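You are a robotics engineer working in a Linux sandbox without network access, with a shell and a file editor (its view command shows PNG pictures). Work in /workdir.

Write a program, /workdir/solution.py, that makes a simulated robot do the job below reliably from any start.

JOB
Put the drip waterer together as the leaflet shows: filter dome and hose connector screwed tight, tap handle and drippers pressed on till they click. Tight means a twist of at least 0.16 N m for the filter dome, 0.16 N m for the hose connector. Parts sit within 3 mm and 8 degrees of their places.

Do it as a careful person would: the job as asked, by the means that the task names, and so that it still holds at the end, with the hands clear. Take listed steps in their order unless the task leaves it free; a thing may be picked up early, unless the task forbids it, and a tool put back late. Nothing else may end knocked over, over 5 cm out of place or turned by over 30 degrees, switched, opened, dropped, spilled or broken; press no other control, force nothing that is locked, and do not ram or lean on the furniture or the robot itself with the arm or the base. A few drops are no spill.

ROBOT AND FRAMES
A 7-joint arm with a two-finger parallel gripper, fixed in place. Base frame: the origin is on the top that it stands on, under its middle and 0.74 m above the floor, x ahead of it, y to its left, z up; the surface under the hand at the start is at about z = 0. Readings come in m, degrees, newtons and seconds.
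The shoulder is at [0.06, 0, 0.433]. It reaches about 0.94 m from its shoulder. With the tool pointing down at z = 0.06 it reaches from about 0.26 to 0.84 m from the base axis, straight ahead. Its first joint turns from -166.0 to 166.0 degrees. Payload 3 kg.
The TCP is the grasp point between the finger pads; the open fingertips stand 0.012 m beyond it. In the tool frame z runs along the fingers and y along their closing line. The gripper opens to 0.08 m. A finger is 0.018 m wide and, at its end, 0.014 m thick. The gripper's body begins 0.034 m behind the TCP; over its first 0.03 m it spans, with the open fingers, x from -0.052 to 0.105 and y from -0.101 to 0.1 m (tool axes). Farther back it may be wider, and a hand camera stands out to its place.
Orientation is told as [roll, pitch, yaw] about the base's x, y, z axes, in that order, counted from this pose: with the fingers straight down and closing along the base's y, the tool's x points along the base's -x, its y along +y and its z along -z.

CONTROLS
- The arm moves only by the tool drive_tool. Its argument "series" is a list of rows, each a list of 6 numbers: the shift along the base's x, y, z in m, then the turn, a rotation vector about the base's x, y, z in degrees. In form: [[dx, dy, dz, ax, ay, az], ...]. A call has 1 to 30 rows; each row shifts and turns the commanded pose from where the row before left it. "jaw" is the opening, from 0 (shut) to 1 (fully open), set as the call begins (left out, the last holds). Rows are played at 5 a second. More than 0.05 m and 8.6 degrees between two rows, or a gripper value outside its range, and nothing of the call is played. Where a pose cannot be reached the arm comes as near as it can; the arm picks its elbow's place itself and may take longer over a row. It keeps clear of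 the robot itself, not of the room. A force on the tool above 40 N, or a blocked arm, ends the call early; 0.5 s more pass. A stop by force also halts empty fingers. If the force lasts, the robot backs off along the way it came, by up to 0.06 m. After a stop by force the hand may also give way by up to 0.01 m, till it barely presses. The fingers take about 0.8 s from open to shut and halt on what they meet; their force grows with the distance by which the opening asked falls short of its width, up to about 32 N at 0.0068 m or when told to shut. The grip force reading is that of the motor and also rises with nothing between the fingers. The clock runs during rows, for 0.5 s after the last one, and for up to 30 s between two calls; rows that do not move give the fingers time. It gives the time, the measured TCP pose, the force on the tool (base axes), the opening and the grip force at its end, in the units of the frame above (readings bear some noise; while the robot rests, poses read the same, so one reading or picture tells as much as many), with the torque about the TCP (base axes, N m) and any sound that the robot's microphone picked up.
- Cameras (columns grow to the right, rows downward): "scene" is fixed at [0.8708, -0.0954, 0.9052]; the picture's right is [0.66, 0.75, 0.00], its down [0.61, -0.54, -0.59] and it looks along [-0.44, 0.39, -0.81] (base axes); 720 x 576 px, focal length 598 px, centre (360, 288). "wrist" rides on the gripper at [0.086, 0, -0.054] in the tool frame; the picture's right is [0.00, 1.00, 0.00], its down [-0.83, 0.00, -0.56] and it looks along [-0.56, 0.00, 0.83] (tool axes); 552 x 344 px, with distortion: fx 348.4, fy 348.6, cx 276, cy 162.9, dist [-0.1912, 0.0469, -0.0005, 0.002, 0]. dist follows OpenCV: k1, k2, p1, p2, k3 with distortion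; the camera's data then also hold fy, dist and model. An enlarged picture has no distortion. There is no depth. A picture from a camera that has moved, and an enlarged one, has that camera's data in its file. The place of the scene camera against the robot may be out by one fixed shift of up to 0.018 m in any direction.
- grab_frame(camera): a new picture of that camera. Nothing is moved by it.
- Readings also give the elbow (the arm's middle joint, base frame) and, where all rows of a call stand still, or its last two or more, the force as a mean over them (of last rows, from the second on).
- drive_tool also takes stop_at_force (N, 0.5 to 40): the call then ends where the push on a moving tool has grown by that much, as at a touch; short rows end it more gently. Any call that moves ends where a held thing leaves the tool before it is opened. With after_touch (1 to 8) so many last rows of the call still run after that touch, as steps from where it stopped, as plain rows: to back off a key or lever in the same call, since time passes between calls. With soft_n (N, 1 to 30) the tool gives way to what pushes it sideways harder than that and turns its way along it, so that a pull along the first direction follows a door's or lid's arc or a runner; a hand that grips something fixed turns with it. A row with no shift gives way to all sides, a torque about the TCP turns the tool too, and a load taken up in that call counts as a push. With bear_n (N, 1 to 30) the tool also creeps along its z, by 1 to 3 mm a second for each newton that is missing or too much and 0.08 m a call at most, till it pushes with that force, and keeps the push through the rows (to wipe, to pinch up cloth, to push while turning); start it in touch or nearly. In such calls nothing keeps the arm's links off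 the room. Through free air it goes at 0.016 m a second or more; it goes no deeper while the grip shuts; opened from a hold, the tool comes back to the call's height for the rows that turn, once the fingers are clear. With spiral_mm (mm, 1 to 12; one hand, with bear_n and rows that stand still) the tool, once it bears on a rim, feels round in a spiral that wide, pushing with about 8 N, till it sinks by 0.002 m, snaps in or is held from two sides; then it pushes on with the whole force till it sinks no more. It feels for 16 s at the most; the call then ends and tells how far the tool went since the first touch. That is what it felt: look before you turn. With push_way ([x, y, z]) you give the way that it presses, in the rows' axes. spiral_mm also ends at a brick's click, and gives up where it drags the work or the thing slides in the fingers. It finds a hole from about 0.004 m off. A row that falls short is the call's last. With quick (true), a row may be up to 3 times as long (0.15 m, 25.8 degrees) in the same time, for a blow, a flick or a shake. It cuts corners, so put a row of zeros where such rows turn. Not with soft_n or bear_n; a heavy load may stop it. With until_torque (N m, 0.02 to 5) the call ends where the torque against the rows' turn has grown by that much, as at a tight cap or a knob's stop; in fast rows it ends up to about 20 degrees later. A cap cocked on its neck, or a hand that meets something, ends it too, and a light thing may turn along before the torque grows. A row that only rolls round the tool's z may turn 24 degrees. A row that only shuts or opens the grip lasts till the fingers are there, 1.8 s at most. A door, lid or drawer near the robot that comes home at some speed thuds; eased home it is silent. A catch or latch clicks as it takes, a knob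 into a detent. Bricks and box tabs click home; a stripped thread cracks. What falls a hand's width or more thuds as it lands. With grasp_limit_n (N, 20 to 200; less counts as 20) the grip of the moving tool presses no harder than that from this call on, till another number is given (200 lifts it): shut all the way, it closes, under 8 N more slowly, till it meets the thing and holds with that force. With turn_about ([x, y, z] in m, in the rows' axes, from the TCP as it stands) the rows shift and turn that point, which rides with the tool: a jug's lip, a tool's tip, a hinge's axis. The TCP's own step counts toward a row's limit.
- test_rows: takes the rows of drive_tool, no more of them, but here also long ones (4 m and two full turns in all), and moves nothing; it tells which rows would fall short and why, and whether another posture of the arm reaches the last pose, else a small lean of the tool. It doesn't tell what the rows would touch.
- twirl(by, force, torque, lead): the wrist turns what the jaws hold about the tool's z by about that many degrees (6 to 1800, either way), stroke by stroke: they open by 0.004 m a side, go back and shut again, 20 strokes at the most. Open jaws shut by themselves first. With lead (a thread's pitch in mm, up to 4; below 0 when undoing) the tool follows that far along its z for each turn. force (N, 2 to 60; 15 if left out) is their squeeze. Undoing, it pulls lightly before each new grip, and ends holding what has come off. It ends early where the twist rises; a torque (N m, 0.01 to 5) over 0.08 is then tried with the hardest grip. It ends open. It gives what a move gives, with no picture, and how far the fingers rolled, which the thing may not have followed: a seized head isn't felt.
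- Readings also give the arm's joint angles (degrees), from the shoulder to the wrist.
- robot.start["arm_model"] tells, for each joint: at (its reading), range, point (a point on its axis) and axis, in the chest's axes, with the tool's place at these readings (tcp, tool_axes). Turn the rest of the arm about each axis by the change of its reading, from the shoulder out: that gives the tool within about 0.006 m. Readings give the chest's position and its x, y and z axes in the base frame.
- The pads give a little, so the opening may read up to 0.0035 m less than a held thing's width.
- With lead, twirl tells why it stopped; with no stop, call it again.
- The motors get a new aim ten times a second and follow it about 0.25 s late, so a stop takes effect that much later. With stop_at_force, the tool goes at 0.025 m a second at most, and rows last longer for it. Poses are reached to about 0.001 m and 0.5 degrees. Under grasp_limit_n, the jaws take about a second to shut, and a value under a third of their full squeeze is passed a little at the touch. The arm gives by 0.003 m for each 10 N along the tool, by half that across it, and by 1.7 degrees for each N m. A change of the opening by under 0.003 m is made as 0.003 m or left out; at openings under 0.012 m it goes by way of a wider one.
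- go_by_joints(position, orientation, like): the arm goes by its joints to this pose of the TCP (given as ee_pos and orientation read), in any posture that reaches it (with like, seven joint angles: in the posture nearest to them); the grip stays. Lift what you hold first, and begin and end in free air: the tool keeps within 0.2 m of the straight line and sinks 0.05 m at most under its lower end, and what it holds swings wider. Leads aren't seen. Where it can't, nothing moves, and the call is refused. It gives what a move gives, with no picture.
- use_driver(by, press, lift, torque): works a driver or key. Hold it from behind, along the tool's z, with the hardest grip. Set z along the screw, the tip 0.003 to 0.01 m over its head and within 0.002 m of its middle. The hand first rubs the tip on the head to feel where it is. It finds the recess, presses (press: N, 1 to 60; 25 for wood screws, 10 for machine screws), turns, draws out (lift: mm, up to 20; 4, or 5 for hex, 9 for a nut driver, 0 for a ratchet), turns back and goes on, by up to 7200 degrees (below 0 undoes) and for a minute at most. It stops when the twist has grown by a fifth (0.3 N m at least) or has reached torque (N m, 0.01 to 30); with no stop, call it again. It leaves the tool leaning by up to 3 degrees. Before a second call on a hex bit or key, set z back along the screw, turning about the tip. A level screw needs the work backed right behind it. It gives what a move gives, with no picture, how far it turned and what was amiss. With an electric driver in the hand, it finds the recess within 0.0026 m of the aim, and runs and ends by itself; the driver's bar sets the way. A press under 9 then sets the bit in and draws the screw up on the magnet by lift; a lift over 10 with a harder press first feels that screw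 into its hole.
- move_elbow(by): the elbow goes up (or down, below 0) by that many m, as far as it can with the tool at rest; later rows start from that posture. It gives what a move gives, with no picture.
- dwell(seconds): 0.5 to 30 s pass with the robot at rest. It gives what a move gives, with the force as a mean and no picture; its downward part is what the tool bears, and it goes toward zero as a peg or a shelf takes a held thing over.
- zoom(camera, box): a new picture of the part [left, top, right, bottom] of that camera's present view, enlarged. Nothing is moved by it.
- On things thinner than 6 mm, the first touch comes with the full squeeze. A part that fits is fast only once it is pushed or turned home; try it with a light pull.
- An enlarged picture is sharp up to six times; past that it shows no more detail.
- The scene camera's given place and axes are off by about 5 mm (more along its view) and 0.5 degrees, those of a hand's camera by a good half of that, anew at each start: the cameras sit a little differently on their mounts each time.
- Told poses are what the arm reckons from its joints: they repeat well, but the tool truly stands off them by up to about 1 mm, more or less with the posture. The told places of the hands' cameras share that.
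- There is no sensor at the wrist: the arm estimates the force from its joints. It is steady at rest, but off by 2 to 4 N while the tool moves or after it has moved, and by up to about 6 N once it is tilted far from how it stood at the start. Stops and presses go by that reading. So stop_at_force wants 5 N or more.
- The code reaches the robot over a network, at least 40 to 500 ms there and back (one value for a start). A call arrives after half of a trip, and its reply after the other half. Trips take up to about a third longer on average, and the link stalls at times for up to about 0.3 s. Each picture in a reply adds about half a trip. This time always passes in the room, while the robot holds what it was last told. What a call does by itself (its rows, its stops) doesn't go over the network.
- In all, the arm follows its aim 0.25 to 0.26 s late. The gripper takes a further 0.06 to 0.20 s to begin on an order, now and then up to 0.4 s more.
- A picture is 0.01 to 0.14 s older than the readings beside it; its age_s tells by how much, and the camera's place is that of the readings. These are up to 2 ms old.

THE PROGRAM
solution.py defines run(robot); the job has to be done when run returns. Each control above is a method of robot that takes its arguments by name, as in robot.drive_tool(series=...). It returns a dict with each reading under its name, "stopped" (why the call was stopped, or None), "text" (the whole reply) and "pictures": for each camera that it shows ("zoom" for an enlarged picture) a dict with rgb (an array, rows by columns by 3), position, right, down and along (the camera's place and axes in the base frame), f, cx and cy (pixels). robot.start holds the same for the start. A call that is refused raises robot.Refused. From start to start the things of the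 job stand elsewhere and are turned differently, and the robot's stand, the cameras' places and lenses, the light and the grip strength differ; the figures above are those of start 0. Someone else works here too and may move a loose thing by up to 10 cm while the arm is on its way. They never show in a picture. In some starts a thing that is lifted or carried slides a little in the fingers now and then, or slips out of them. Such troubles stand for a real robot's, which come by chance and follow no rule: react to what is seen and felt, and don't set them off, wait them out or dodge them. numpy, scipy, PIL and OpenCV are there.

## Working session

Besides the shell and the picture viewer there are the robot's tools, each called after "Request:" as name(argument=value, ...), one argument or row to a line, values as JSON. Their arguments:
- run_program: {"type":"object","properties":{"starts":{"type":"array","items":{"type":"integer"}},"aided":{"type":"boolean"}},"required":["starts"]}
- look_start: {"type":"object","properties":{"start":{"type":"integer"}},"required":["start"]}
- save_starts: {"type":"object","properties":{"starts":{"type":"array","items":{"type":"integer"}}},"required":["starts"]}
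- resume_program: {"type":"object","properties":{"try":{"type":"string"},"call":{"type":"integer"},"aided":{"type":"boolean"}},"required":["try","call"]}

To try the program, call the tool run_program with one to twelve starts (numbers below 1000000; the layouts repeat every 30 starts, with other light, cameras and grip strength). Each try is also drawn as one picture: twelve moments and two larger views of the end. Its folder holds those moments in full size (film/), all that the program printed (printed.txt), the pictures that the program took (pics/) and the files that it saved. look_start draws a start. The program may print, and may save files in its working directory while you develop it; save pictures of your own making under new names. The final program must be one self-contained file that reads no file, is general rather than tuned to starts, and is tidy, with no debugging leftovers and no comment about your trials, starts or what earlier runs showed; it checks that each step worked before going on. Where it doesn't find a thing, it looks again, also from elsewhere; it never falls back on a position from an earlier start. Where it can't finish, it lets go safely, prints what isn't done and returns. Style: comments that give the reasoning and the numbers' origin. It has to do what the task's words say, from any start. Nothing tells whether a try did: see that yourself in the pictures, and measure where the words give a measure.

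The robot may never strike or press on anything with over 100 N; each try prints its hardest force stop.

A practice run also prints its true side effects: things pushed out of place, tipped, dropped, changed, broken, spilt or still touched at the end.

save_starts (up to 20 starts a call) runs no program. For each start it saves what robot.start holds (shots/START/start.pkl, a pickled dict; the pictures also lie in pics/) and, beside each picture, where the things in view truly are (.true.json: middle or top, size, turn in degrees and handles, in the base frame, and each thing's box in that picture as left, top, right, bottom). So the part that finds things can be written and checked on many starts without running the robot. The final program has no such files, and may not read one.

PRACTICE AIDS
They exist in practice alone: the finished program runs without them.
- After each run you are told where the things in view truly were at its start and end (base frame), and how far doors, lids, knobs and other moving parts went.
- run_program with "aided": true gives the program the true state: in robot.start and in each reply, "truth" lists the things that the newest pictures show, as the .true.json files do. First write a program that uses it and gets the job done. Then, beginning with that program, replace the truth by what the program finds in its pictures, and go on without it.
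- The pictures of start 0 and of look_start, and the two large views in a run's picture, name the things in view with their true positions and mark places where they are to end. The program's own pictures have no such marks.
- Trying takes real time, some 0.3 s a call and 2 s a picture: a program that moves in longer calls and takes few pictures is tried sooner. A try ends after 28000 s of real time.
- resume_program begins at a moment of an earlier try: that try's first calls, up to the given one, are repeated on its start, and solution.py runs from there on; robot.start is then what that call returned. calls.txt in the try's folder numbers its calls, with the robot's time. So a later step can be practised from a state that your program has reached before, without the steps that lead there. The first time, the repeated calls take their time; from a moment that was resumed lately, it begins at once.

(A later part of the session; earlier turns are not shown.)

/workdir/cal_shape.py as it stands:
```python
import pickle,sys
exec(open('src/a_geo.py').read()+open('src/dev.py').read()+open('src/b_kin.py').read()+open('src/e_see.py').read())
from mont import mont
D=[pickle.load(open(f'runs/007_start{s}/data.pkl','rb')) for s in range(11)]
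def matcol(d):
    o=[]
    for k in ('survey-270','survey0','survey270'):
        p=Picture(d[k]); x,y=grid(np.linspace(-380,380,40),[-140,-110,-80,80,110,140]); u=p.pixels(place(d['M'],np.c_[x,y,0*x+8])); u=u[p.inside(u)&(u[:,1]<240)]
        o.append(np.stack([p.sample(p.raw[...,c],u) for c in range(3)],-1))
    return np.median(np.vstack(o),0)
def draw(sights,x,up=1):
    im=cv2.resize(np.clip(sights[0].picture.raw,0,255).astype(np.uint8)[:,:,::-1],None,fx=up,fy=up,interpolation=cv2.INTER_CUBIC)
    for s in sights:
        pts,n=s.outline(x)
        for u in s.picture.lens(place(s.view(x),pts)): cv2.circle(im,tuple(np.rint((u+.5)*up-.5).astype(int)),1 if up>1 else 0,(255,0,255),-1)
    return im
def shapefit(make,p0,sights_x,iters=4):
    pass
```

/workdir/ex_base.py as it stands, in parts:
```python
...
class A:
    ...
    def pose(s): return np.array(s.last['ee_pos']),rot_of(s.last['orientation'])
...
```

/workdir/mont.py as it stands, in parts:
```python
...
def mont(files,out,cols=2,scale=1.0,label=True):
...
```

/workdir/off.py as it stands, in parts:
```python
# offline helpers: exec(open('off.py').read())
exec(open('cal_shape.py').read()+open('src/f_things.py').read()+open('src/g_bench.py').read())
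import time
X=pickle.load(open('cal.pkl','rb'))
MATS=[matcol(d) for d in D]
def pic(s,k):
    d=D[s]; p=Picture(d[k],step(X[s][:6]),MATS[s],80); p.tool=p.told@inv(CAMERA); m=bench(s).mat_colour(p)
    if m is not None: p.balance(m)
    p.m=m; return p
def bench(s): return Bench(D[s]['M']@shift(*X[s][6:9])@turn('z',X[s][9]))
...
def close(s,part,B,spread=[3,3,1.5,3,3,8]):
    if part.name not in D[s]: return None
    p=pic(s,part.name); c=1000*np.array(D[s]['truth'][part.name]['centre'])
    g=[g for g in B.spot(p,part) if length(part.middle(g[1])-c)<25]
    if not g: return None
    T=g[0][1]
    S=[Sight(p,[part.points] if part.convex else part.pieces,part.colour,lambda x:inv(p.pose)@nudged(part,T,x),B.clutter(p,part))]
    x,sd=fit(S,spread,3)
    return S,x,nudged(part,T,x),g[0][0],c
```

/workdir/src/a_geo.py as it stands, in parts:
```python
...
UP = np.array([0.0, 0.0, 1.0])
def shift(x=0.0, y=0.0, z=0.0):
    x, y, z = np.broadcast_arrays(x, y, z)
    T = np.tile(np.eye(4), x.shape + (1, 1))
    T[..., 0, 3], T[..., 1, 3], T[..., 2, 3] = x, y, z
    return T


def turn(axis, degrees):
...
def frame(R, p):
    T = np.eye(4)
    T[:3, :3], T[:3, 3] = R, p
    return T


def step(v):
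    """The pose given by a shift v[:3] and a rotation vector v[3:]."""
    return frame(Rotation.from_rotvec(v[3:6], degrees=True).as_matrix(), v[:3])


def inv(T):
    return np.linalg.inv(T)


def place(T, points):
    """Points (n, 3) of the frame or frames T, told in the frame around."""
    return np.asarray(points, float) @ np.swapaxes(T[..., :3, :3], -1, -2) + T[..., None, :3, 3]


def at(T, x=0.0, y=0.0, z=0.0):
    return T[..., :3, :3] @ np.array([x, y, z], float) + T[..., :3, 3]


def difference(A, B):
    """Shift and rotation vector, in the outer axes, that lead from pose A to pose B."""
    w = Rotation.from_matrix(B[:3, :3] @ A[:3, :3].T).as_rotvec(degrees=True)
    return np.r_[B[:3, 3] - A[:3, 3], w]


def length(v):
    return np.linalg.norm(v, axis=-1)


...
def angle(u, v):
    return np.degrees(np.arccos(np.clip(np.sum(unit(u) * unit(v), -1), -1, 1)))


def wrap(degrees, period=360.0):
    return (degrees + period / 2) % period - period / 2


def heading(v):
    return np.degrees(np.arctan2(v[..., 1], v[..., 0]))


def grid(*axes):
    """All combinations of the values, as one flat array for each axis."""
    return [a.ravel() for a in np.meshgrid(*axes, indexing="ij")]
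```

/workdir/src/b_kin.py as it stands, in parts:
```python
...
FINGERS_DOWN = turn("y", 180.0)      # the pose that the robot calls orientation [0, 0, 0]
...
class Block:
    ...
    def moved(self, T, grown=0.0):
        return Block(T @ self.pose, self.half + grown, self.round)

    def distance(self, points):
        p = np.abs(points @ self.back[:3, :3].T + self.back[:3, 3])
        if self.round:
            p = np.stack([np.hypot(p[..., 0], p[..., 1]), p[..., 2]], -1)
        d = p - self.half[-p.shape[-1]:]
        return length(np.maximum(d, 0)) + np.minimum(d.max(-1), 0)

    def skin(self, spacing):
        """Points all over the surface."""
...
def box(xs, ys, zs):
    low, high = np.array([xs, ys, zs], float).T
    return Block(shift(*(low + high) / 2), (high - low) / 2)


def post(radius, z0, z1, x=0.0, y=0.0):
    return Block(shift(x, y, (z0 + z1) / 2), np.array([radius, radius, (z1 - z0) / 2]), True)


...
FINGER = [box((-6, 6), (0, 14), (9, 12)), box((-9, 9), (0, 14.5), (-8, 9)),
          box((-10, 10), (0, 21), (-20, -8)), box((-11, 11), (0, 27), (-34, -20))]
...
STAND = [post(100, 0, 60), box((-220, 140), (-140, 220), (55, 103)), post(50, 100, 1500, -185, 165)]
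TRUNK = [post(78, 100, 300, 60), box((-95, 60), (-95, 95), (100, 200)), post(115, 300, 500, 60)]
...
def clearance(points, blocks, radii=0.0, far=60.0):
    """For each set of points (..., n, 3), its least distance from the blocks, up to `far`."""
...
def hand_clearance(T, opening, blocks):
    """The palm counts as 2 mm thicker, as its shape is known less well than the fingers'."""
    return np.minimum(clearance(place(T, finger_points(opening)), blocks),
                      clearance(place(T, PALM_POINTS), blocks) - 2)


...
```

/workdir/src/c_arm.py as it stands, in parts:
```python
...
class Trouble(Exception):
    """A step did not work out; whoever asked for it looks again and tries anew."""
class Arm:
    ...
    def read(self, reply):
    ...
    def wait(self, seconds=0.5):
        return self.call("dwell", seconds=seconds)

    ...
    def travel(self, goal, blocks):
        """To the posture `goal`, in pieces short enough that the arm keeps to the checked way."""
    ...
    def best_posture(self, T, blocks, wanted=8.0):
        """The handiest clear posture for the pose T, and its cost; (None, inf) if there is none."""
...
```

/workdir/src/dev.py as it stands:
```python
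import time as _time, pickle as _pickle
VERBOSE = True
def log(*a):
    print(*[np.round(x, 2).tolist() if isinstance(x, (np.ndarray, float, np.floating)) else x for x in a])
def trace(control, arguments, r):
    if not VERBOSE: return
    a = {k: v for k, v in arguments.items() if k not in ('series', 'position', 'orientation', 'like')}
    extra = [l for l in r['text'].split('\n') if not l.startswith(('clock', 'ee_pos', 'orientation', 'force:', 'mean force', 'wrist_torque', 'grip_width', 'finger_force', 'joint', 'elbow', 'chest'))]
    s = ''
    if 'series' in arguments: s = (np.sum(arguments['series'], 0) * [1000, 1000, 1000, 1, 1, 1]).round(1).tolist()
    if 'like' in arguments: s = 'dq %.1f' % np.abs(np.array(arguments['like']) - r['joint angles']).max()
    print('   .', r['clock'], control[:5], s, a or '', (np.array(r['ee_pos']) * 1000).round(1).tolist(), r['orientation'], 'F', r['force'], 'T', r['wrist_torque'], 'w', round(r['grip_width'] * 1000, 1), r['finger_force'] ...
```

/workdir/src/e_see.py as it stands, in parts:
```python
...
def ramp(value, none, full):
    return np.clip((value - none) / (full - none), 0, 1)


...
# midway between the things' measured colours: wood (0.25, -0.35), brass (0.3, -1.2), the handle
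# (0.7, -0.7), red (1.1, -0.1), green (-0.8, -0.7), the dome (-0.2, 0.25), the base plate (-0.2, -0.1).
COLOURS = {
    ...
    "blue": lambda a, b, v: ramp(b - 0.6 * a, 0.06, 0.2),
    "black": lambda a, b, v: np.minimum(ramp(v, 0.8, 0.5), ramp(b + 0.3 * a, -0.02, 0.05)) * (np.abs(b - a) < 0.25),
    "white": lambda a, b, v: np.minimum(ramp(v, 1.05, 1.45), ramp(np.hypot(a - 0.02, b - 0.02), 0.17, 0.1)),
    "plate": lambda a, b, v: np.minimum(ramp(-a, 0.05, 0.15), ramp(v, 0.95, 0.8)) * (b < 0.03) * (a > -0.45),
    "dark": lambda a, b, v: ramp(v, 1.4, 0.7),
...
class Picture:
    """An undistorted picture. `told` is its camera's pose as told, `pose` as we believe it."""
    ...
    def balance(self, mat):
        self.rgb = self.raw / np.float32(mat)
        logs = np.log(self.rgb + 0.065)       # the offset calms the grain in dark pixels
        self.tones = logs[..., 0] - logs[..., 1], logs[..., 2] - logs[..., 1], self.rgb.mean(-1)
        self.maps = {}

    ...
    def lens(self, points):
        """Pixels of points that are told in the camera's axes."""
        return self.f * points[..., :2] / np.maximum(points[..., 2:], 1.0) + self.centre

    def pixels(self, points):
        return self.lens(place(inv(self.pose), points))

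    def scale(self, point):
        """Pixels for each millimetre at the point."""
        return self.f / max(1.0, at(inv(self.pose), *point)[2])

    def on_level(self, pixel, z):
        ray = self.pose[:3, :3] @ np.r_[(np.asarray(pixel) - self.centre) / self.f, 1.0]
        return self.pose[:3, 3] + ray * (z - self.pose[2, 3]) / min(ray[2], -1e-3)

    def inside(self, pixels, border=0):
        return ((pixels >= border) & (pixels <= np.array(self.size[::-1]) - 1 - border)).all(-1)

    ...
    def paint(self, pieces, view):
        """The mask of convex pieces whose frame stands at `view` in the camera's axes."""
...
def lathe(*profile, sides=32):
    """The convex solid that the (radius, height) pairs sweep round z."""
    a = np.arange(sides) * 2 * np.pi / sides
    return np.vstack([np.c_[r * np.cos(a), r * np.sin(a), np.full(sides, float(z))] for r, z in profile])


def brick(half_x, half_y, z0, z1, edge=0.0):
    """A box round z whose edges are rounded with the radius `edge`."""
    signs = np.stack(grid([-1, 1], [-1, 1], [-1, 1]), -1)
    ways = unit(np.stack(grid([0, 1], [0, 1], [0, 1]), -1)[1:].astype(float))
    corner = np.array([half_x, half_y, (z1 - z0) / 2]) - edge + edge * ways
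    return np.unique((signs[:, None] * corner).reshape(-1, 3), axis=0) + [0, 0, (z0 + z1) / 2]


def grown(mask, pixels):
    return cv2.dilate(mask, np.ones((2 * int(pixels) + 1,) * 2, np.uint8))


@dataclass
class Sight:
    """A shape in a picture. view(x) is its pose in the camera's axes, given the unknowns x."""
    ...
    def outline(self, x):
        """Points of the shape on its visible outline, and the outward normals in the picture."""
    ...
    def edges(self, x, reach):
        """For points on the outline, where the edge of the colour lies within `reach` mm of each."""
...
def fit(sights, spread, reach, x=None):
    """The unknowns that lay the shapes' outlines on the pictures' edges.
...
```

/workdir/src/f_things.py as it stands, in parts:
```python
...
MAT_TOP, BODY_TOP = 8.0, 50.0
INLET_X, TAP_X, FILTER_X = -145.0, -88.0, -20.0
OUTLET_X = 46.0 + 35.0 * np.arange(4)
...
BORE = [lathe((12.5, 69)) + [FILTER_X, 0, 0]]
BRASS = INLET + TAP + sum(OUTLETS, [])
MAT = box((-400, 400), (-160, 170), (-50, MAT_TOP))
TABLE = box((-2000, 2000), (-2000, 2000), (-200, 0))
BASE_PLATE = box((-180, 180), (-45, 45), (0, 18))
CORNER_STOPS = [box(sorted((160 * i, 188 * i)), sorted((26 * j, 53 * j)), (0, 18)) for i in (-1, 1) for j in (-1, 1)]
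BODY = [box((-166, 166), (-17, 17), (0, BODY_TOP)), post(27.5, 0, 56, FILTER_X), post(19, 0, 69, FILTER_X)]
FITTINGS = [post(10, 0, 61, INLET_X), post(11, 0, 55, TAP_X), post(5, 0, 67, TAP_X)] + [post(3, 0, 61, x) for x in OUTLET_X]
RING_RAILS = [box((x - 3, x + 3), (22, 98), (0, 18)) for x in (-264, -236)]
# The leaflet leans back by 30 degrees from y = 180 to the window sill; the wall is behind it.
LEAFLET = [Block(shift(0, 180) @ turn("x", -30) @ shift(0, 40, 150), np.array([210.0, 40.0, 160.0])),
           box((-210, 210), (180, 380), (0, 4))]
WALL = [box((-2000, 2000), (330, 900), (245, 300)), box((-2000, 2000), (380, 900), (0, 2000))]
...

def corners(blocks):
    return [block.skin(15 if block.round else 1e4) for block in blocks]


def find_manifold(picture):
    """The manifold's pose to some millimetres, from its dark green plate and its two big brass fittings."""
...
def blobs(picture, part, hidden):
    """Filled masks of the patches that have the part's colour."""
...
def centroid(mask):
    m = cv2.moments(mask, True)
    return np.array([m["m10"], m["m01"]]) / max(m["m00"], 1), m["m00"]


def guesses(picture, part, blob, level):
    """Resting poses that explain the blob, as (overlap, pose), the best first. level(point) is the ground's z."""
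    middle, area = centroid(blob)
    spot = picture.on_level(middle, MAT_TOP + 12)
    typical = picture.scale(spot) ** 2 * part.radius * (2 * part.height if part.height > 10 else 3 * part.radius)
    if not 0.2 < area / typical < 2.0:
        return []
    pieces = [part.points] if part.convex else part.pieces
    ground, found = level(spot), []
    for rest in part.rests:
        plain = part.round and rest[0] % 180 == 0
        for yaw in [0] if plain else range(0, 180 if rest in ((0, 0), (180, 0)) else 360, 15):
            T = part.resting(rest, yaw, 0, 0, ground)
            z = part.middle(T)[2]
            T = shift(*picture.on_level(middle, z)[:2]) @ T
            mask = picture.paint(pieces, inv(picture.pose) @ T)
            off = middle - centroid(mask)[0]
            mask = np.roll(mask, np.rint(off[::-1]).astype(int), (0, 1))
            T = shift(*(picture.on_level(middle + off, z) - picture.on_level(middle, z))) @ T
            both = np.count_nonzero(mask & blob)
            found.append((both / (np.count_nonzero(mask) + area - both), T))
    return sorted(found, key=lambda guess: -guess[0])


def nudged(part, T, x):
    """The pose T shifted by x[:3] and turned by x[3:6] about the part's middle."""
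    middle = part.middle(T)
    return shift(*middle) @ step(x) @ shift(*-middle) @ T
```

```bash
cd /workdir; python - <<'EOF'
s=open('src/e_see.py').read()
s=s.replace('''    "black": lambda a, b, v: np.minimum(ramp(v, 0.8, 0.5), ramp(b + 0.3 * a, -0.02, 0.05)) * (np.abs(b - a) < 0.25),
    "white": lambda a, b, v: np.minimum(ramp(v, 1.05, 1.45), ramp(np.hypot(a - 0.02, b - 0.02), 0.17, 0.1)),
''','''    "black": lambda a, b, v: ramp(v, 1.0, 0.65) * ramp(b + a / 2, 0.01, 0.06) * ramp(np.hypot(a - 0.04, b - 0.07), 0.16, 0.1),
    "white": lambda a, b, v: ramp(v + 6 * np.minimum(a, 0.05), 1.15, 1.55) * ramp(np.hypot(a - 0.04, b - 0.02), 0.14, 0.08),
''')
s=s.replace('''(0.7, -0.7), red (1.1, -0.1), green (-0.8, -0.7), the dome (-0.2, 0.25), the base plate (-0.2, -0.1).''','''(0.7, -0.7), red (1.0, -0.05), green (-0.7, -0.6), the dome (-0.2, 0.25), the base plate (-0.2, -0.1),
# white (0.04, 0.02) and black (0.04, 0.07).''')
open('src/e_see.py','w').write(s)

s=open('src/f_things.py').read()
i=s.index('@dataclass\nclass Part'); j=s.index('def corners')
s=s[:i]+'''UPRIGHT, UPSIDE_DOWN = (0, 0), (180, 0)


@dataclass
class Hold:
    """A way to pinch a part: along which of its axes, how high up, and how wide it is there."""
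    axis: str
    height: float
    width: float
    backs: tuple = (0, 3, 6)        # how far the TCP may stay behind that point
    final: bool = True              # whether the part can be mounted in this hold


@dataclass(eq=False)
class Part:
    """A loose part. Its frame lies in the middle of the face that is down once it is mounted."""
    name: str
    colour: str
    pieces: list            # convex pieces that make up its outline
    blocks: list            # its bulk, for keeping clear of it
    rests: list             # turns about its x and y that it can come to rest in
    holds: list
    seat: tuple             # x and z of its frame on the manifold
    joint: str              # "laid", "screwed" or "pressed"
    lean: float = 5.0       # it settles when let go with this tilt: under half of what tips it over
    tone: float = None      # its log(red / green), where another part has a like colour
    round: bool = True
    convex: bool = False    # see-through or latticed: only the hull of its colour is of use
    pose: np.ndarray = None
    sure: float = 0.0       # how well the last sighting bore that pose out, from 0 to 1
    mounted: bool = False

    def __post_init__(self):
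        self.points = np.vstack(self.pieces)
        self.outline = [self.points] if self.convex else self.pieces
        self.height = self.points[:, 2].max()
        self.radius = length(self.points[:, :2]).max()
        self.skin = np.vstack([block.skin(9) for block in self.blocks])

    def middle(self, T=None):
        return at(self.pose if T is None else T, z=self.height / 2)

    def resting(self, rest, yaw, x, y, level):
        """Its pose in that rest, with its middle over (x, y) and its lowest point at z = level."""
        T = turn("x", rest[0]) @ turn("y", rest[1]) @ shift(z=-self.height / 2)
        return shift(x, y, level - place(T, self.points)[:, 2].min()) @ turn("z", yaw) @ T

    def tilt(self, T=None):
        return angle((self.pose if T is None else T)[..., :3, 2], UP)

    def nudged(self, T, x):
        """The pose T shifted by x[:3] and turned by x[3:6] about the part's middle."""
        middle = self.middle(T)
        return shift(*middle) @ step(x) @ shift(*-middle) @ T


def make_parts():
    """The parts in the order of the leaflet's steps 2 to 7."""
    sector = np.array([(r * np.cos(a), r * np.sin(a), z) for r in (19.5, 27) for a in (0, np.pi / 12) for z in (0, 5)])
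    ring = [place(turn("z", a), sector) for a in range(0, 360, 15)]
    cartridge = [lathe((12, 0), (12, 47), (11, 48))]
    dome = [lathe((25.2, 0), (25.2, 16)), lathe((22.3, 16), (22.3, 57), (20.5, 59))]
    connector = [lathe((15.6, 0), (15.6, 17), (13, 20.5)), lathe((8.2, 20.5), (8.2, 28.5)),
                 lathe((6.6, 28.5), (6.6, 32.5)), lathe((6.6, 32), (7.8, 33), (7.8, 39), (5.8, 43))]
    handle = [brick(8, 8, 0, 12, 0.6), brick(24, 6, 12, 28, 3)]
    dripper = [lathe((9.4, 0), (9.4, 19.5), (3.3, 22)), lathe((3.3, 22), (2.6, 27.3), sides=12),
               lathe((2.6, 27.3), (3.3, 28), (1.8, 33), sides=12)]
    parts = [
        Part("sealing ring", "red", ring, [post(27, 0, 5)], [UPRIGHT],
             [Hold("x", 2.5, 54, (8,))], (FILTER_X, 56), "laid", convex=True),
        Part("filter cartridge", "yellow", cartridge, [post(12, 0, 48)], [UPRIGHT, (90, 0)],
             [Hold("x", 40, 24, (0,)), Hold("x", 28, 24, final=False)], (FILTER_X, 56), "laid", tone=0.16, convex=True),
        Part("filter dome", "blue", dome, [post(25.5, 0, 16), post(22.5, 16, 59)], [UPRIGHT, (94, 0)],
             [Hold("x", 40, 44.6, (0,))], (FILTER_X, 61), "screwed", convex=True),
        Part("hose connector", "yellow", connector, [post(16, 0, 20.5), post(8.2, 20.5, 43)], [UPRIGHT, (109, 0)],
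             [Hold("x", 13, 31)], (INLET_X, 50), "screwed", lean=20, tone=0.34),
        Part("tap handle", "orange", handle, [box((-8, 8), (-8, 8), (0, 12)), box((-24, 24), (-6, 6), (12, 28))],
             [UPRIGHT, (97, 0), UPSIDE_DOWN, (0, 37)], [Hold("x", 20, 48, (0, 3), False), Hold("y", 21, 12, (0, 3))],
             (TAP_X, 55), "pressed", lean=10, round=False),
    ]
    for colour, x in zip(("red", "black", "green", "white"), OUTLET_X):
        parts.append(Part(f"{colour} dripper", colour, dripper, [post(9.5, 0, 21), post(3.3, 21, 33)],
                          [UPRIGHT, (89, 0)], [Hold("x", 12, 18.8), Hold("z", 16.5, 33, final=False)],
                          (x, BODY_TOP), "pressed", lean=15))
    return parts


'''+s[j:]
i=s.index('def guesses')
s=s[:i]+'''def guesses(picture, part, blob, level):
    """Resting poses that explain the blob, as (overlap, pose). level(point) is the ground's z."""
    middle, area = centroid(blob)
    spot = picture.on_level(middle, MAT_TOP + 12)
    typical = picture.scale(spot) ** 2 * part.radius * (2 * part.height if part.height > 10 else 3 * part.radius)
    if not 0.2 < area / typical < 2.0:
        return []
    doubt = 0.0
    if part.tone is not None:
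        tone = np.median(picture.tones[0][(blob > 0) & (picture.colour(part.colour) > 0.5)])
        doubt = 2.5 * max(0.0, abs(tone - part.tone) - 0.07)
    ground, found = level(spot), []
    for rest in part.rests:
        plain = rest in (UPRIGHT, UPSIDE_DOWN)
        for yaw in [0] if plain and part.round else range(0, 180 if plain else 360, 15):
            T = part.resting(rest, yaw, 0, 0, ground)
            z = part.middle(T)[2]
            T = shift(*picture.on_level(middle, z)[:2]) @ T
            mask = picture.paint(part.outline, inv(picture.pose) @ T)
            off = middle - centroid(mask)[0]
            mask = np.roll(mask, np.rint(off[::-1]).astype(int), (0, 1))
            T = shift(*(picture.on_level(middle + off, z) - picture.on_level(middle, z))) @ T
            both = np.count_nonzero(mask & blob)
            # The cartridge and the dome are set out standing; many a lying pose has much the same outline.
            unlikely = 0.05 * (part.convex and not plain)
            found.append((both / (np.count_nonzero(mask) + area - both) - doubt - unlikely, T))
    return found


'''
open('src/f_things.py','w').write(s)
EOF
cat > src/g_bench.py <<'EOF'
# ---------------------------------------------------------------------------
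# What is known of the bench, and finding the parts in a picture of it.
# ---------------------------------------------------------------------------

class Bench:
    def __init__(self, manifold):
        self.manifold = manifold
        self.parts = make_parts()
        self.held = None

    def ground(self, point):
        """The height of what lies under the point: the rails, the manifold's plate, the mat or the table."""
        local = np.r_[at(inv(self.manifold), *point)[:2], 4.0]
        for block in (RING_REST, BASE_PLATE, MAT):
            if block.distance(local) < 0:
                return block.pose[2, 3] + block.half[2]
        return 0.0

    def obstacles(self, but=None, margin=0.0):
        """Everything but the part `but` and what the hand holds; loose parts count as `margin` bigger."""
        fixed = [TABLE, MAT, BASE_PLATE] + CORNER_STOPS + BODY + FITTINGS + RING_RAILS + LEAFLET + WALL
        blocks = [block.moved(self.manifold) for block in fixed]
        for part in self.parts:
            if part not in (but, self.held) and part.pose is not None:
                blocks += [block.moved(part.pose, 0.0 if part.mounted else margin) for block in part.blocks]
        return blocks

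    def seat(self, part):
        return self.manifold @ shift(part.seat[0], 0, part.seat[1])

    def fingers(self, picture):
        """Where the fingers cover the picture."""
        pieces = [(piece + [0, picture.opening / 2, 0]) * [1, side, 1] for piece in corners(FINGER) for side in (1, -1)]
        return grown(picture.paint(pieces, inv(picture.pose) @ picture.tool), picture.f / 90)

    def clutter(self, picture, part=None):
        """Where the picture shows things that must not be taken for the part."""
        view = inv(picture.pose)
        mask = picture.paint(corners(BODY + FITTINGS + LEAFLET), view @ self.manifold)
        mask |= picture.paint(corners(STAND + TRUNK), view)
        for other in self.parts:
            if other is not part and (other.mounted or other is self.held):
                mask |= picture.paint([other.points], view @ other.pose)
        return grown(mask, picture.f / 120) | self.fingers(picture)

    def mat_colour(self, picture):
        """The mat's colour in the picture, or None where little of it shows."""
        u, v = grid(np.arange(4, picture.size[1], 8), np.arange(4, picture.size[0], 8))
        x, y = place(inv(self.manifold), picture.on_level(np.c_[u, v], MAT_TOP)).T[:2]
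        bare = (np.abs(x) < 390) & (np.abs(y - 5) < 155) & ((np.abs(x) > 195) | (np.abs(y) > 60))
        bare &= self.clutter(picture)[v, u] == 0
        return np.median(picture.raw[v[bare], u[bare]], 0) if bare.mean() > 0.15 else None

    def spot(self, picture, part):
        """Poses that the part may have in the picture, as (overlap, pose), the best first."""
        found = []
        for blob in blobs(picture, part, self.clutter(picture, part)):
            x, y, _ = at(inv(self.manifold), *picture.on_level(centroid(blob)[0], MAT_TOP + 12))
            if abs(x) < 600 and -450 < y < 380:
                found += guesses(picture, part, blob, self.ground)
        return sorted(found, key=lambda guess: -guess[0])

    def shows(self, picture, part, T):
        """The share of the part's image at pose T that has its colour; None if that place is out of sight."""
        mask = picture.paint(part.pieces, inv(picture.pose) @ T) > 0
        open_view = mask & (self.clutter(picture, part) == 0)
        if not picture.inside(picture.pixels(place(T, part.skin))).all() or open_view.sum() <= 0.7 * mask.sum():
            return None
        return float(np.mean(picture.colour(part.colour)[open_view] > 0.5))

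    def notice(self, picture):
        """Brings the loose parts' places up to date from a wide picture, as someone may have moved them."""
        for part in self.parts:
            if part.mounted or part is self.held:
                continue
            share = self.shows(picture, part, part.pose) if part.sure else None
            if share is not None and share < 0.1:
                log("   gone:", part.name)  # DEV
                part.sure = 0.0
            for overlap, T in self.spot(picture, part)[:1]:
                # A second patch of the colour has to look very right to count against a known place.
                elsewhere = part.sure and share is None and length(part.middle(T) - part.middle()) > 25
                if overlap > max(0.45, min(part.sure, 0.78) if elsewhere else part.sure):
                    if part.pose is not None and length(part.middle(T) - part.middle()) > 25: log("   moved:", part.name, part.middle(), part.middle(T), overlap)  # DEV
                    part.pose, part.sure = T, overlap

    def refine(self, pictures, part, T, reach=3.0):
        """The pose near T that suits the part's outline in the pictures, and its support in the last one."""
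        # Near the mat's edge a part may lie half on the table, 8 mm lower, and so at any slope.
        levels = {self.ground(part.middle(T) + way) for way in 30 * np.vstack([np.eye(3)[:2], -np.eye(3)[:2]])}
        spread = [3, 3, 0.7, 2, 2, 10] if len(levels) == 1 else [3, 3, 2.5, 7, 7, 10]
        sights = [Sight(picture, part.outline, part.colour, lambda x, picture=picture: inv(picture.pose) @ part.nudged(T, x),
                        self.clutter(picture, part)) for picture in pictures]
        x, _ = fit(sights, spread, reach)
        show(f"refine {part.name}", sights, x)  # DEV
        return part.nudged(T, x), sights[-1].support * min(1.0, sights[-1].count / 25)

    def measure(self, picture, part):
        """The part's pose from a close picture, or None. Rival guesses are told apart by their edges."""
        tried, best = [], (0.0, None)
        for overlap, T in self.spot(picture, part):
            if overlap < 0.4 or len(tried) == 4:
                break
            if all(length(d[:3]) > 12 or length(d[3:]) > 40 for d in (difference(T, other) for other in tried)):
                tried.append(T)
                T, support = self.refine([picture], part, T)
                log("   guess", part.name, overlap, support, part.middle(T), part.tilt(T))  # DEV
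                if support > 0.55 and overlap + support > best[0]:
                    best = (overlap + support, T)
        return best[1]


EOF
python - <<'EOF'
s=open('/workdir/src/f_things.py').read()
s=s.replace('''for x in (-264, -236)]
''','''for x in (-264, -236)]
RING_REST = box((-267, -233), (22, 98), (0, 18))
''')
open('/workdir/src/f_things.py','w').write(s)
s=open('/workdir/src/e_see.py').read()
s=s.replace('''        ray = self.pose[:3, :3] @ np.r_[(np.asarray(pixel) - self.centre) / self.f, 1.0]
        return self.pose[:3, 3] + ray * (z - self.pose[2, 3]) / min(ray[2], -1e-3)
''','''        rays = (pixels - self.centre) / self.f @ self.pose[:3, :2].T + self.pose[:3, 2]
        return self.pose[:3, 3] + rays * (z - self.pose[2, 3]) / np.minimum(rays[..., 2:], -1e-3)
''').replace("def on_level(self, pixel, z)","def on_level(self, pixels, z)")
open('/workdir/src/e_see.py','w').write(s)
s=open('/workdir/src/dev.py').read()
s+='''SHOW = [0]
def show(tag, sights, x, up=1):
    if SHOW is None: return
    pics = []
    for s in sights:
        if not any(s.picture is p for p in pics): pics.append(s.picture)
    p = pics[-1]
    im = np.ascontiguousarray(np.clip(p.raw, 0, 255).astype(np.uint8)[:, :, ::-1])
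    for s in sights:
        if s.picture is p:
            for u in p.lens(place(s.view(x), s.outline(x)[0])): cv2.circle(im, tuple(int(k) for k in np.rint(u)), 0, (255, 0, 255), -1)
    SHOW[0] += 1
    cv2.putText(im, f'{SHOW[0]} {tag} ' + ' '.join(f'{s.support:.2f}/{s.count}' for s in sights if s.picture is p), (3, 14), 0, .45, (0, 255, 255), 1)
    cv2.imwrite(f'dbg_{SHOW[0]:03d}_{tag.replace(" ", "_")}.jpg', im)
'''
open('/workdir/src/dev.py','w').write(s)
s=open('/workdir/off.py').read()
s=s.replace("import time\n","import time\nSHOW=None\nCAMERA=frame(np.array([[0,1,0],[-.8278,0,-.5611],[-.5611,0,.8278]]).T,[86,0,-54])\n").replace("nudged(part,T,x)","part.nudged(T,x)")
open('/workdir/off.py','w').write(s)
EOF
cat > t_parts.py <<'EOF'
exec(open('off.py').read())
log0=log
for s in range(11):
    B=bench(s);t=time.time();o=[];log=lambda *a:None
    for k in('survey0','survey-270','survey270'): B.notice(pic(s,k))
    for part in B.parts:
        tr=D[s]['truth'].get(part.name);c=1000*np.array(tr['centre'])
        a='NONE' if part.pose is None else f"{part.sure:.2f} e{length((part.middle()-c)[:2]):.0f}"
        T=B.measure(pic(s,part.name),part)
        b='NONE' if T is None else f"{length((part.middle(T)-c)[:2]):.1f} {(part.middle(T)-c)[2]:+.1f} {part.tilt(T)-tr['tilt']:+.0f}"
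        o.append(a+' '+b)
    print(s,'|'.join(o),round(time.time()-t,1))
EOF
python t_parts.py
```

```text
0 0.95 e1 0.5 +0.1 +0|0.72 e789 1.5 -0.7 +1|0.96 e1 0.4 -1.0 +2|0.77 e1 0.4 +0.3 -2|0.93 e0 0.7 +0.4 +0|0.84 e1 0.6 -0.5 -2|0.69 e1 0.3 -0.0 +0|0.76 e1 0.8 -0.1 +0|0.71 e1 0.5 +0.5 -0 1.0
1 0.95 e1 1.3 +0.3 +0|0.73 e347 4.7 -7.1 +4|0.97 e1 0.8 -1.0 +2|0.81 e1 0.5 +1.4 -2|0.92 e1 0.2 +0.0 -1|0.90 e1 0.8 +0.0 -2|0.72 e0 0.6 +0.2 +1|0.81 e1 0.2 -0.3 +0|0.82 e1 0.9 +2.1 +2 1.0
2 0.97 e1 0.7 +0.1 +0|NONE 0.4 -0.4 +1|0.95 e3 3.7 -3.9 +4|0.76 e3 1.7 +0.4 +1|0.94 e2 1.4 -0.3 -0|0.87 e1 1.2 +0.1 -1|0.71 e8 1.1 -0.5 +0|0.73 e3 1.6 -0.1 -1|0.83 e2 2.1 +0.7 -2 1.0
3 0.98 e1 1.2 +0.1 +0|0.51 e260 0.7 -0.6 +1|0.95 e2 0.7 -1.0 +2|0.74 e1 2.5 -0.4 -2|0.88 e0 0.7 +0.0 +1|0.80 e10 4.7 -0.5 -2|0.64 e1 5.2 -0.5 -4|0.77 e1 1.7 +0.8 -4|0.80 e1 4.1 +0.8 -2 1.0
4 0.96 e1 0.8 +0.4 +0|0.60 e471 0.7 -0.4 +1|0.96 e1 1.3 -1.2 +2|0.77 e2 0.1 +0.8 -1|0.87 e2 0.3 +1.0 +1|0.81 e1 0.7 -0.4 +2|0.61 e1 0.1 -0.5 +0|0.75 e11 0.6 +1.0 +1|0.82 e2 0.6 +0.3 -1 1.1
5 0.96 e1 0.1 -0.0 +0|0.61 e294 1.0 -0.6 +1|0.93 e3 0.1 -1.4 +1|0.82 e1 0.5 +0.9 -2|0.87 e1 0.9 -0.2 -1|0.89 e1 0.4 -0.2 -1|0.78 e1 0.8 -0.2 -0|0.85 e0 1.0 +0.4 +0|0.79 e2 0.5 +0.9 -0 1.1
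6 0.95 e1 0.7 +0.1 +0|0.84 e4 0.5 -0.5 +1|0.96 e2 0.8 -1.1 +2|0.81 e0 1.3 +1.0 -6|0.90 e1 0.6 -0.2 -1|0.87 e1 1.1 +0.2 +1|0.74 e5 1.1 -0.8 -1|0.79 e2 1.6 -0.2 +0|0.81 e1 1.0 +0.5 -2 1.1
7 0.95 e0 0.2 +0.1 +0|0.58 e369 1.6 -0.6 +1|0.95 e1 0.2 -1.5 +1|0.74 e1 0.3 +2.1 -8|0.86 e4 3.2 +3.9 +57|0.85 e2 0.5 -0.1 -1|0.82 e1 1.2 -0.8 +0|NONE 0.5 -0.0 +2|0.91 e1 1.0 +0.8 +0 1.0
8 0.96 e1 1.0 +0.1 +0|0.82 e2 1.2 +0.2 +1|0.86 e5 0.9 -1.0 +1|0.77 e2 1.1 +1.2 -3|0.88 e4 0.6 +0.4 -2|0.87 e2 1.3 -0.2 -1|0.71 e3 1.0 -1.2 -1|0.77 e1 0.5 -0.2 +0|0.73 e4 1.5 +0.8 -1 1.1
9 0.98 e1 0.6 +0.3 +0|0.77 e1 0.6 +0.2 +1|0.96 e2 0.7 -1.2 +2|0.76 e2 0.6 -0.1 +1|0.89 e4 0.8 -0.3 -3|0.88 e1 1.4 +0.0 -1|0.66 e0 0.6 -0.7 -0|0.55 e13 1.3 -0.5 +2|0.71 e7 0.8 +0.5 +2 1.1
10 0.97 e1 0.7 +0.0 +0|0.87 e1 1.5 -0.4 +1|0.96 e2 0.9 -0.9 +1|0.81 e1 0.9 +0.4 +1|0.91 e1 1.7 +0.1 -1|0.88 e2 1.2 +0.4 -1|0.72 e1 0.9 -0.1 -1|0.76 e12 0.5 +0.5 +1|0.78 e4 1.0 +0.3 -2 1.0
```

```bash
cd /workdir; cat > t1.py <<'EOF'
exec(open('off.py').read())
ims=[]
for s in (0,2,4):
    B=bench(s);p=pic(s,'survey-270');part=B.parts[1]
    im=np.clip(p.raw,0,255).astype(np.uint8)[:,:,::-1].copy(); im[B.clutter(p,part)>0]//=2
    for b in blobs(p,part,B.clutter(p,part)): cv2.drawContours(im,cv2.findContours(b,0,1)[0],-1,(255,0,255),1)
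    ims.append(im)
B=bench(7);p=pic(7,'tap handle');B.measure(p,B.parts[4]);ims.append(np.clip(p.raw,0,255).astype(np.uint8)[:,:,::-1])
mont(ims,'v/a.png',2)
for s in range(11):
    B=bench(s);o=[]
    for k in('survey-270','survey0','filter cartridge','hose connector'):
        p=pic(s,k)
        for n in (1,3):
            part=B.parts[n];c=1000*np.array(D[s]['truth'][part.name]['centre'])
            for b in blobs(p,part,B.clutter(p,part)):
                if length(p.on_level(centroid(b)[0],c[2])-c)<20 and b.sum()>150:
                    m=(b>0)&(p.colour('yellow')>.5); o.append((n,round(float(np.median(p.tones[0][m]/-p.tones[1][m])),2)))
    print(s,sorted(o))
EOF
python t1.py
```

```text
   guess tap handle 0.86 0.82 [455.74, 247.94, 15.06] 96.7
   guess tap handle 0.77 0.95 [453.3, 246.34, 18.95] 152.65
   guess tap handle 0.65 0.2 [453.24, 245.31, 16.29] 37.97
   guess tap handle 0.63 0.21 [453.79, 243.27, 16.32] 44.04
0 [(1, 0.22), (1, 0.22), (3, 0.29), (3, 0.3), (3, 0.31)]
1 [(1, 0.2), (1, 0.28), (3, 0.28), (3, 0.29), (3, 0.31)]
2 [(1, 0.28), (3, 0.31), (3, 0.35)]
3 [(1, 0.25), (1, 0.26), (3, 0.28), (3, 0.31), (3, 0.33)]
4 [(1, 0.05), (1, 0.2), (3, 0.29), (3, 0.33), (3, 0.33)]
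5 [(1, 0.24), (1, 0.25), (3, 0.28), (3, 0.3), (3, 0.33)]
6 [(1, 0.18), (1, 0.24), (3, 0.29), (3, 0.31), (3, 0.35)]
7 [(1, 0.25), (3, 0.31), (3, 0.31)]
8 [(1, 0.21), (1, 0.24), (1, 0.27), (3, 0.3), (3, 0.3), (3, 0.32)]
9 [(1, 0.24), (1, 0.25), (1, 0.25), (3, 0.27), (3, 0.28), (3, 0.28)]
10 [(1, 0.11), (1, 0.12), (1, 0.22), (3, 0.28), (3, 0.31), (3, 0.31)]
```

View /workdir/v/a.png

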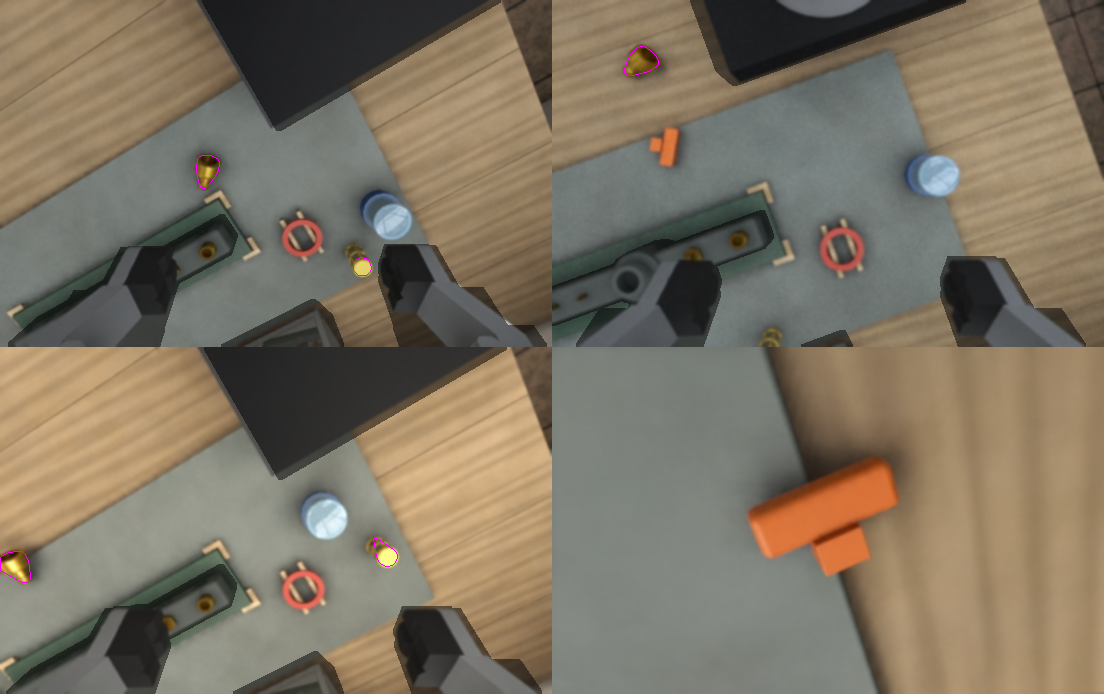

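```bash
cd /workdir; python - <<'EOF'
s=open('src/f_things.py').read()
s=s.replace('''    tone: float = None      # its log(red / green), where another part has a like colour
''','''    tone: float = None      # its log(red / green), where another part has a like colour
    cap: list = None        # the piece that alone shows its colour from afar
''')
s=s.replace('''(FILTER_X, 56), "laid", tone=0.16, convex=True),''','''(FILTER_X, 56), "laid",
             tone=0.16, cap=[lathe((12, 43), (12, 48))], convex=True),''')
i=s.index('    ground, found = level(spot), []')
s=s[:i]+'''    ground, found = level(spot), []
    for rest, outline in [(rest, part.outline) for rest in part.rests] + [(UPRIGHT, part.cap)] * bool(part.cap):
        plain = rest in (UPRIGHT, UPSIDE_DOWN)
        for yaw in [0] if plain and part.round else range(0, 180 if plain else 360, 15):
            T = part.resting(rest, yaw, 0, 0, ground)
            z = place(T, np.vstack(outline))[:, 2].mean()
            T = shift(*picture.on_level(middle, z)[:2]) @ T
            mask = picture.paint(outline, inv(picture.pose) @ T)
            off = middle - centroid(mask)[0]
            mask = np.roll(mask, np.rint(off[::-1]).astype(int), (0, 1))
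            T = shift(*(picture.on_level(middle + off, z) - picture.on_level(middle, z))) @ T
            both = np.count_nonzero(mask & blob)
            # The cartridge and the dome are set out standing; many a lying pose has much the same outline.
            unlikely = 0.1 * (part.convex and not plain)
            found.append((both / (np.count_nonzero(mask) + area - both) - doubt - unlikely, T))
    return found


'''
open('src/f_things.py','w').write(s)
s=open('src/g_bench.py').read()
s=s.replace('''        return sorted(found, key=lambda guess: -guess[0])
''','''        for rival in self.parts:        # two parts of one colour can't both be the same patch
            if rival.colour == part.colour and rival not in (part, self.held) and rival.sure:
                found = [(overlap, T) for overlap, T in found
                         if overlap > rival.sure or length(part.middle(T) - rival.middle()) > 22]
        return sorted(found, key=lambda guess: -guess[0])
''')
i=s.index('    def refine')
s=s[:i]+'''    def refine(self, pictures, part, T, reach=3.0):
        """The pose near T that suits the part's outline in the pictures, and its support in each."""
        # Near the mat's edge a part may lie half on the table, 8 mm lower, and so at any slope.
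        ways = 1.2 * max(part.radius, part.height / 2) * np.vstack([np.eye(3)[:2], -np.eye(3)[:2]])
        uneven = len({self.ground(part.middle(T) + way) for way in ways}) > 1 and part.tilt(T) > 20
        spread = [3, 3, 2.5, 7, 7, 10] if uneven else [3, 3, 0.7, 2, 2, 10]
        # The tool stands off its told pose a little differently at each picture.
        sights = [Sight(picture, part.outline, part.colour,
                        lambda x, k=k, back=inv(picture.pose): back @ shift(*np.r_[x[6:], 0, 0, 0][3 * k:3 * k + 3]) @ part.nudged(T, x),
                        self.clutter(picture, part)) for k, picture in enumerate(pictures)]
        x, _ = fit(sights, spread + [0.5] * (3 * len(pictures) - 3), reach)
        show(f"refine {part.name}", sights, x)  # DEV
        return part.nudged(T, x), [sight.support * min(1.0, sight.count / 25) for sight in sights]

    def measure(self, pictures, part):
        """The part's pose from close pictures, or None. Rival guesses are told apart by their edges."""
        tried, best = [], (0.0, None)
        for overlap, T in sorted(sum((self.spot(picture, part) for picture in pictures), []), key=lambda guess: -guess[0]):
            if overlap < 0.4 or len(tried) == 5:
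                break
            if all(length(d[:3]) > 6 or length(d[3:]) > 40 for d in (difference(T, other) for other in tried)):
                tried.append(T)
                T, supports = self.refine(pictures, part, T)
                log("   guess", part.name, overlap, np.array(supports), part.middle(T), part.tilt(T))  # DEV
                if min(supports) > 0.5 and overlap / 2 + np.mean(supports) > best[0]:
                    best = (overlap / 2 + np.mean(supports), T)
        return best[1]


'''
open('src/g_bench.py','w').write(s)
EOF
sed -i 's/B.measure(pic(s,part.name),part)/B.measure([pic(s,part.name)],part)/' t_parts.py; python t_parts.py | cut -d'|' -f2,4,5
cat > src/h_eyes.py <<'EOF'
# ---------------------------------------------------------------------------
# Looking with the hand's camera.
# ---------------------------------------------------------------------------

# Spots on the manifold's frame to look at from high up: first the mat, then what lies round it.
SURVEY = [(0, -60), (-270, -60), (270, -60), (-270, 70), (270, 70), (0, 70)]
OUTSKIRTS = [(0, -260), (-280, -260), (280, -260), (-480, 0), (480, 0), (-380, 230), (380, 230)]


class Eyes:
    def __init__(self, arm):
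        self.arm = arm
        self.lens = Picture(arm.robot.start["pictures"]["wrist"])
        self.mount = inv(arm.pose) @ self.lens.told
        self.correction = np.eye(4)
        self.mat = None
        self.bench = None

    def snap(self, point=None, field=None):
        """A picture: the whole view, or the part of it that is `field` mm wide at the point."""
        size = np.array(self.lens.size[::-1])
        middle, half = size / 2, size / 2
        if point is not None:
            seen = at(inv(self.arm.pose @ self.mount), *point)
            half = half * np.clip(self.lens.f * field / max(seen[2], 1) / size[0], 1 / 6, 1)
            middle = np.clip(self.lens.lens(seen), half, size - half)
        raw = self.arm.robot.zoom(camera="wrist", box=[int(v) for v in np.r_[middle - half, middle + half]])
        picture = Picture(raw["pictures"]["zoom"], self.correction, self.mat, self.arm.opening, self.arm.pose)
        mat = self.bench.mat_colour(picture) if self.bench else None
        if mat is not None:
            self.mat = mat
            picture.balance(mat)
        return picture

    def glance(self):
        picture = self.snap()
        self.bench.notice(picture)
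        return picture

    def face(self, point, distance, azimuths, elevations, rolls=(0,), unlike=None, margin=20.0):
        """Brings the camera to look at the point, from the handiest of these directions. False if none will do."""
        arm, blocks = self.arm, self.bench.obstacles()
        azimuth, elevation, roll = grid(azimuths, elevations, rolls)
        camera = shift(*point) @ turn("z", azimuth) @ turn("y", -90 - elevation) @ turn("z", roll - 90) @ shift(z=-distance)
        T = camera @ inv(self.mount)
        tilt = angle(T[:, :3, 2], -UP)
        ok = tilt < 62
        if unlike is not None:
            ok &= angle(camera[:, :3, 2], unlike) > 28
        tall = [block for block in blocks + STAND + TRUNK if block.distance(point) > 22]
        ok &= clearance(np.linspace(at(camera), point, 24).swapaxes(0, 1), tall) > 10
        ok[ok] = hand_clearance(T[ok], arm.opening, blocks + STAND + TRUNK) > margin
        options = []
        for k in np.flatnonzero(ok):
            q, cost = arm.best_posture(T[k], blocks, margin)
            if q is not None:
                options.append((cost + tilt[k] / 40, k, q))
        for _, _, q in sorted(options)[:3]:
            try:
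                arm.travel(q, blocks, margin)
            except NoWay:
                continue
            arm.wait()
            return True
        return False

    def overlook(self, x, y, margin=20.0):
        """A wide view down on that spot of the manifold's frame. False if the camera can't get there."""
        point, yaw = at(self.bench.manifold, x, y, MAT_TOP), heading(self.bench.manifold[:2, 0])
        return (self.face(point, 380, yaw + np.array([-120, -90, -60]), [90, 78, 66], [0, 180, 20, -20], margin=margin)
                or self.face(point, 380, np.arange(0, 360, 30), [75, 60, 45], [0, 180], margin=margin))

    def sweep(self):
        """Pictures in which the manifold may show: the first ones, then from a ring high round the shoulder."""
        arm = self.arm
        yield Picture(arm.robot.start["pictures"]["scene"])
        yield self.snap()
        bearing = heading(arm.pose[:2, 3])
        for swing in (0, -45, -90, 45, 90):
            T = turn("z", bearing + swing) @ shift(380, 0, 430) @ turn("y", -35) @ FINGERS_DOWN
            q, _ = arm.best_posture(T, [TABLE])
            if q is not None and abs(wrap(bearing + swing)) < 110:
                arm.travel(q, [TABLE.moved(shift(z=min(280, arm.pose[2, 3] - 40)))])
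                arm.wait()
                yield self.snap()
                yield Picture(arm.robot.grab_frame(camera="scene")["pictures"]["scene"])

    def survey(self):
        """Finds the manifold and the parts, and learns how the camera really sits on the hand."""
        for picture in self.sweep():
            rough = find_manifold(picture)
            if rough is not None:
                self.bench = Bench(rough)
                # The scene camera may misplace things by 35 mm, so the first way keeps that much farther off.
                better = find_manifold(self.snap()) if self.overlook(*SURVEY[0], margin=50.0) else None
                if better is not None:
                    self.bench.manifold = better
                    break
        else:
            raise Trouble("the manifold was not found")
        self.glance()
        for k, spot in enumerate(SURVEY[1:] + OUTSKIRTS):
            if (k < 2 or min(part.sure for part in self.bench.parts) < 0.6 * (k < 5) + 0.01) and self.overlook(*spot):
                self.glance()
        for _ in range(3):
            if self.calibrate():
                return
        raise Trouble("the manifold could not be measured")

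    def fittings(self, picture, view):
        """Sights of the manifold's bare brass fittings and of the filter's bore."""
        hidden = self.bench.fingers(picture)
        for part in self.bench.parts:
            if part.pose is not None:
                hidden |= grown(picture.paint([part.points], inv(picture.pose) @ part.pose), picture.f / 100)
        return [Sight(picture, BRASS, "yellow", view, hidden), Sight(picture, BORE, "dark", view, hidden)]

    def calibrate(self):
        """Fits the camera's seat on the hand and the manifold's pose together, to views from all round."""
        manifold, pictures = self.bench.manifold, []
        for x, azimuth in ((-105, -90), (-105, -160), (-10, -120), (-10, -20), (95, -30), (95, -150)):
            point, azimuth = at(manifold, x, 0, 55), heading(manifold[:2, 0]) + azimuth
            if any(self.face(point, 170, azimuth + np.array([-wide, 0, wide]), [56, 70]) for wide in (20, 45)):
                self.glance()
                pictures.append(self.snap(point, 170))
        sights = []
        for k, picture in enumerate(pictures):
            sights += self.fittings(picture, lambda x, k=k, told=picture.told: inv(told @ step(x[:6]))
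                                    @ shift(*x[10 + 3 * k:13 + 3 * k]) @ manifold @ shift(*x[6:9]) @ turn("z", x[9]))
        if len(pictures) < 4:
            return False
        # Spreads: the camera's seat as the robot's description tells, the manifold as found, the arm's 1 mm.
        spread = [3, 3, 3, 0.35, 0.35, 0.35, 6, 6, 0.4, 2] + [0.4] * (3 * len(pictures))
        x, _ = fit(sights, spread, 12)
        x, _ = fit(sights, spread, 4, x)
        log("calibration", x[:6], x[6:10], np.abs(x[10:]).max(), np.array([s.support for s in sights]))  # DEV
        self.correction = step(x[:6])
        self.bench.manifold = manifold @ shift(*x[6:9]) @ turn("z", x[9])
        return np.median([sight.support for sight in sights[::2]]) > 0.55

    def search(self, part):
        """Wide views, nearest to where the part was last seen first, until it shows."""
        last = np.zeros(3) if part.pose is None else at(inv(self.bench.manifold), *part.middle())
        spots = sorted(SURVEY + OUTSKIRTS, key=lambda spot: length(spot - last[:2]))
        for spot in [last[:2]] + spots:
            if self.overlook(*spot):
                self.glance()
                if part.sure:
                    return
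        raise Trouble(f"the {part.name} is nowhere to be seen")

    def locate(self, part):
        """Measures the loose part's pose from two sides, and returns the pictures."""
        self.arm.open()
        for _ in range(4):
            if not part.sure:
                self.search(part)
            pictures = []
            while part.sure and len(pictures) < 2:
                point, unlike = part.middle(), pictures[0].pose[:3, 2] if pictures else None
                if not any(self.face(point, distance, np.arange(0, 360, 30), elevations, rolls, unlike) for distance, elevations, rolls
                           in ((190, [56, 70], [0]), (220, [35, 45, 60, 80], [0, 45, -45]), (300, [30, 45, 60, 80], [0, 90, -90, 180]))):
                    break
                self.glance()
                if length(part.middle() - point) > 25:
                    pictures = []
                else:
                    pictures.append(self.snap(part.middle(), 150))
            T = self.bench.measure(pictures, part) if pictures and part.sure else None
            if T is not None:
                part.pose, part.sure = T, 1.0
                log("located", part.name, part.middle(), "tilt", part.tilt(), "heading", heading(T[:3, 2]))  # DEV
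                return pictures
            part.sure = 0.0
        raise Trouble(f"the {part.name} could not be measured")


EOF
```

```text
0.87 e2 1.4 -0.6 +1|0.76 e1 0.4 +0.2 -2|0.93 e0 0.7 +0.4 +0
0.83 e5 5.2 -7.7 +4|0.80 e1 0.6 +1.4 -2|0.92 e1 0.2 +0.0 -1
0.52 e616 0.4 -0.4 +1|0.76 e3 1.7 +0.4 +1|0.94 e2 1.4 -0.3 -0
0.51 e260 0.7 -0.7 +0|0.74 e1 2.5 -0.4 -2|0.88 e1 0.7 +0.0 +1
0.67 e873 0.7 -0.4 +1|0.75 e2 0.1 +0.8 -1|0.87 e2 0.3 +1.0 +1
0.90 e1 1.0 -0.5 +1|0.84 e1 0.5 +0.8 -2|0.86 e1 0.9 -0.2 -1
0.85 e4 0.4 -0.3 +1|0.82 e0 1.0 +0.4 -5|0.90 e1 0.6 -0.2 -1
0.91 e2 1.5 -0.5 +1|0.74 e1 0.4 +0.6 -1|0.85 e4 3.2 +3.9 +57
0.89 e2 1.2 +0.2 +1|0.78 e2 1.3 +0.7 -3|0.88 e4 0.6 +0.4 -2
0.90 e1 0.6 +0.2 +1|0.75 e2 0.6 -0.1 +1|0.89 e4 0.8 -0.3 -3
0.88 e2 1.5 -0.4 +1|0.82 e1 0.9 +0.4 +1|0.91 e1 1.7 +0.1 -1
```

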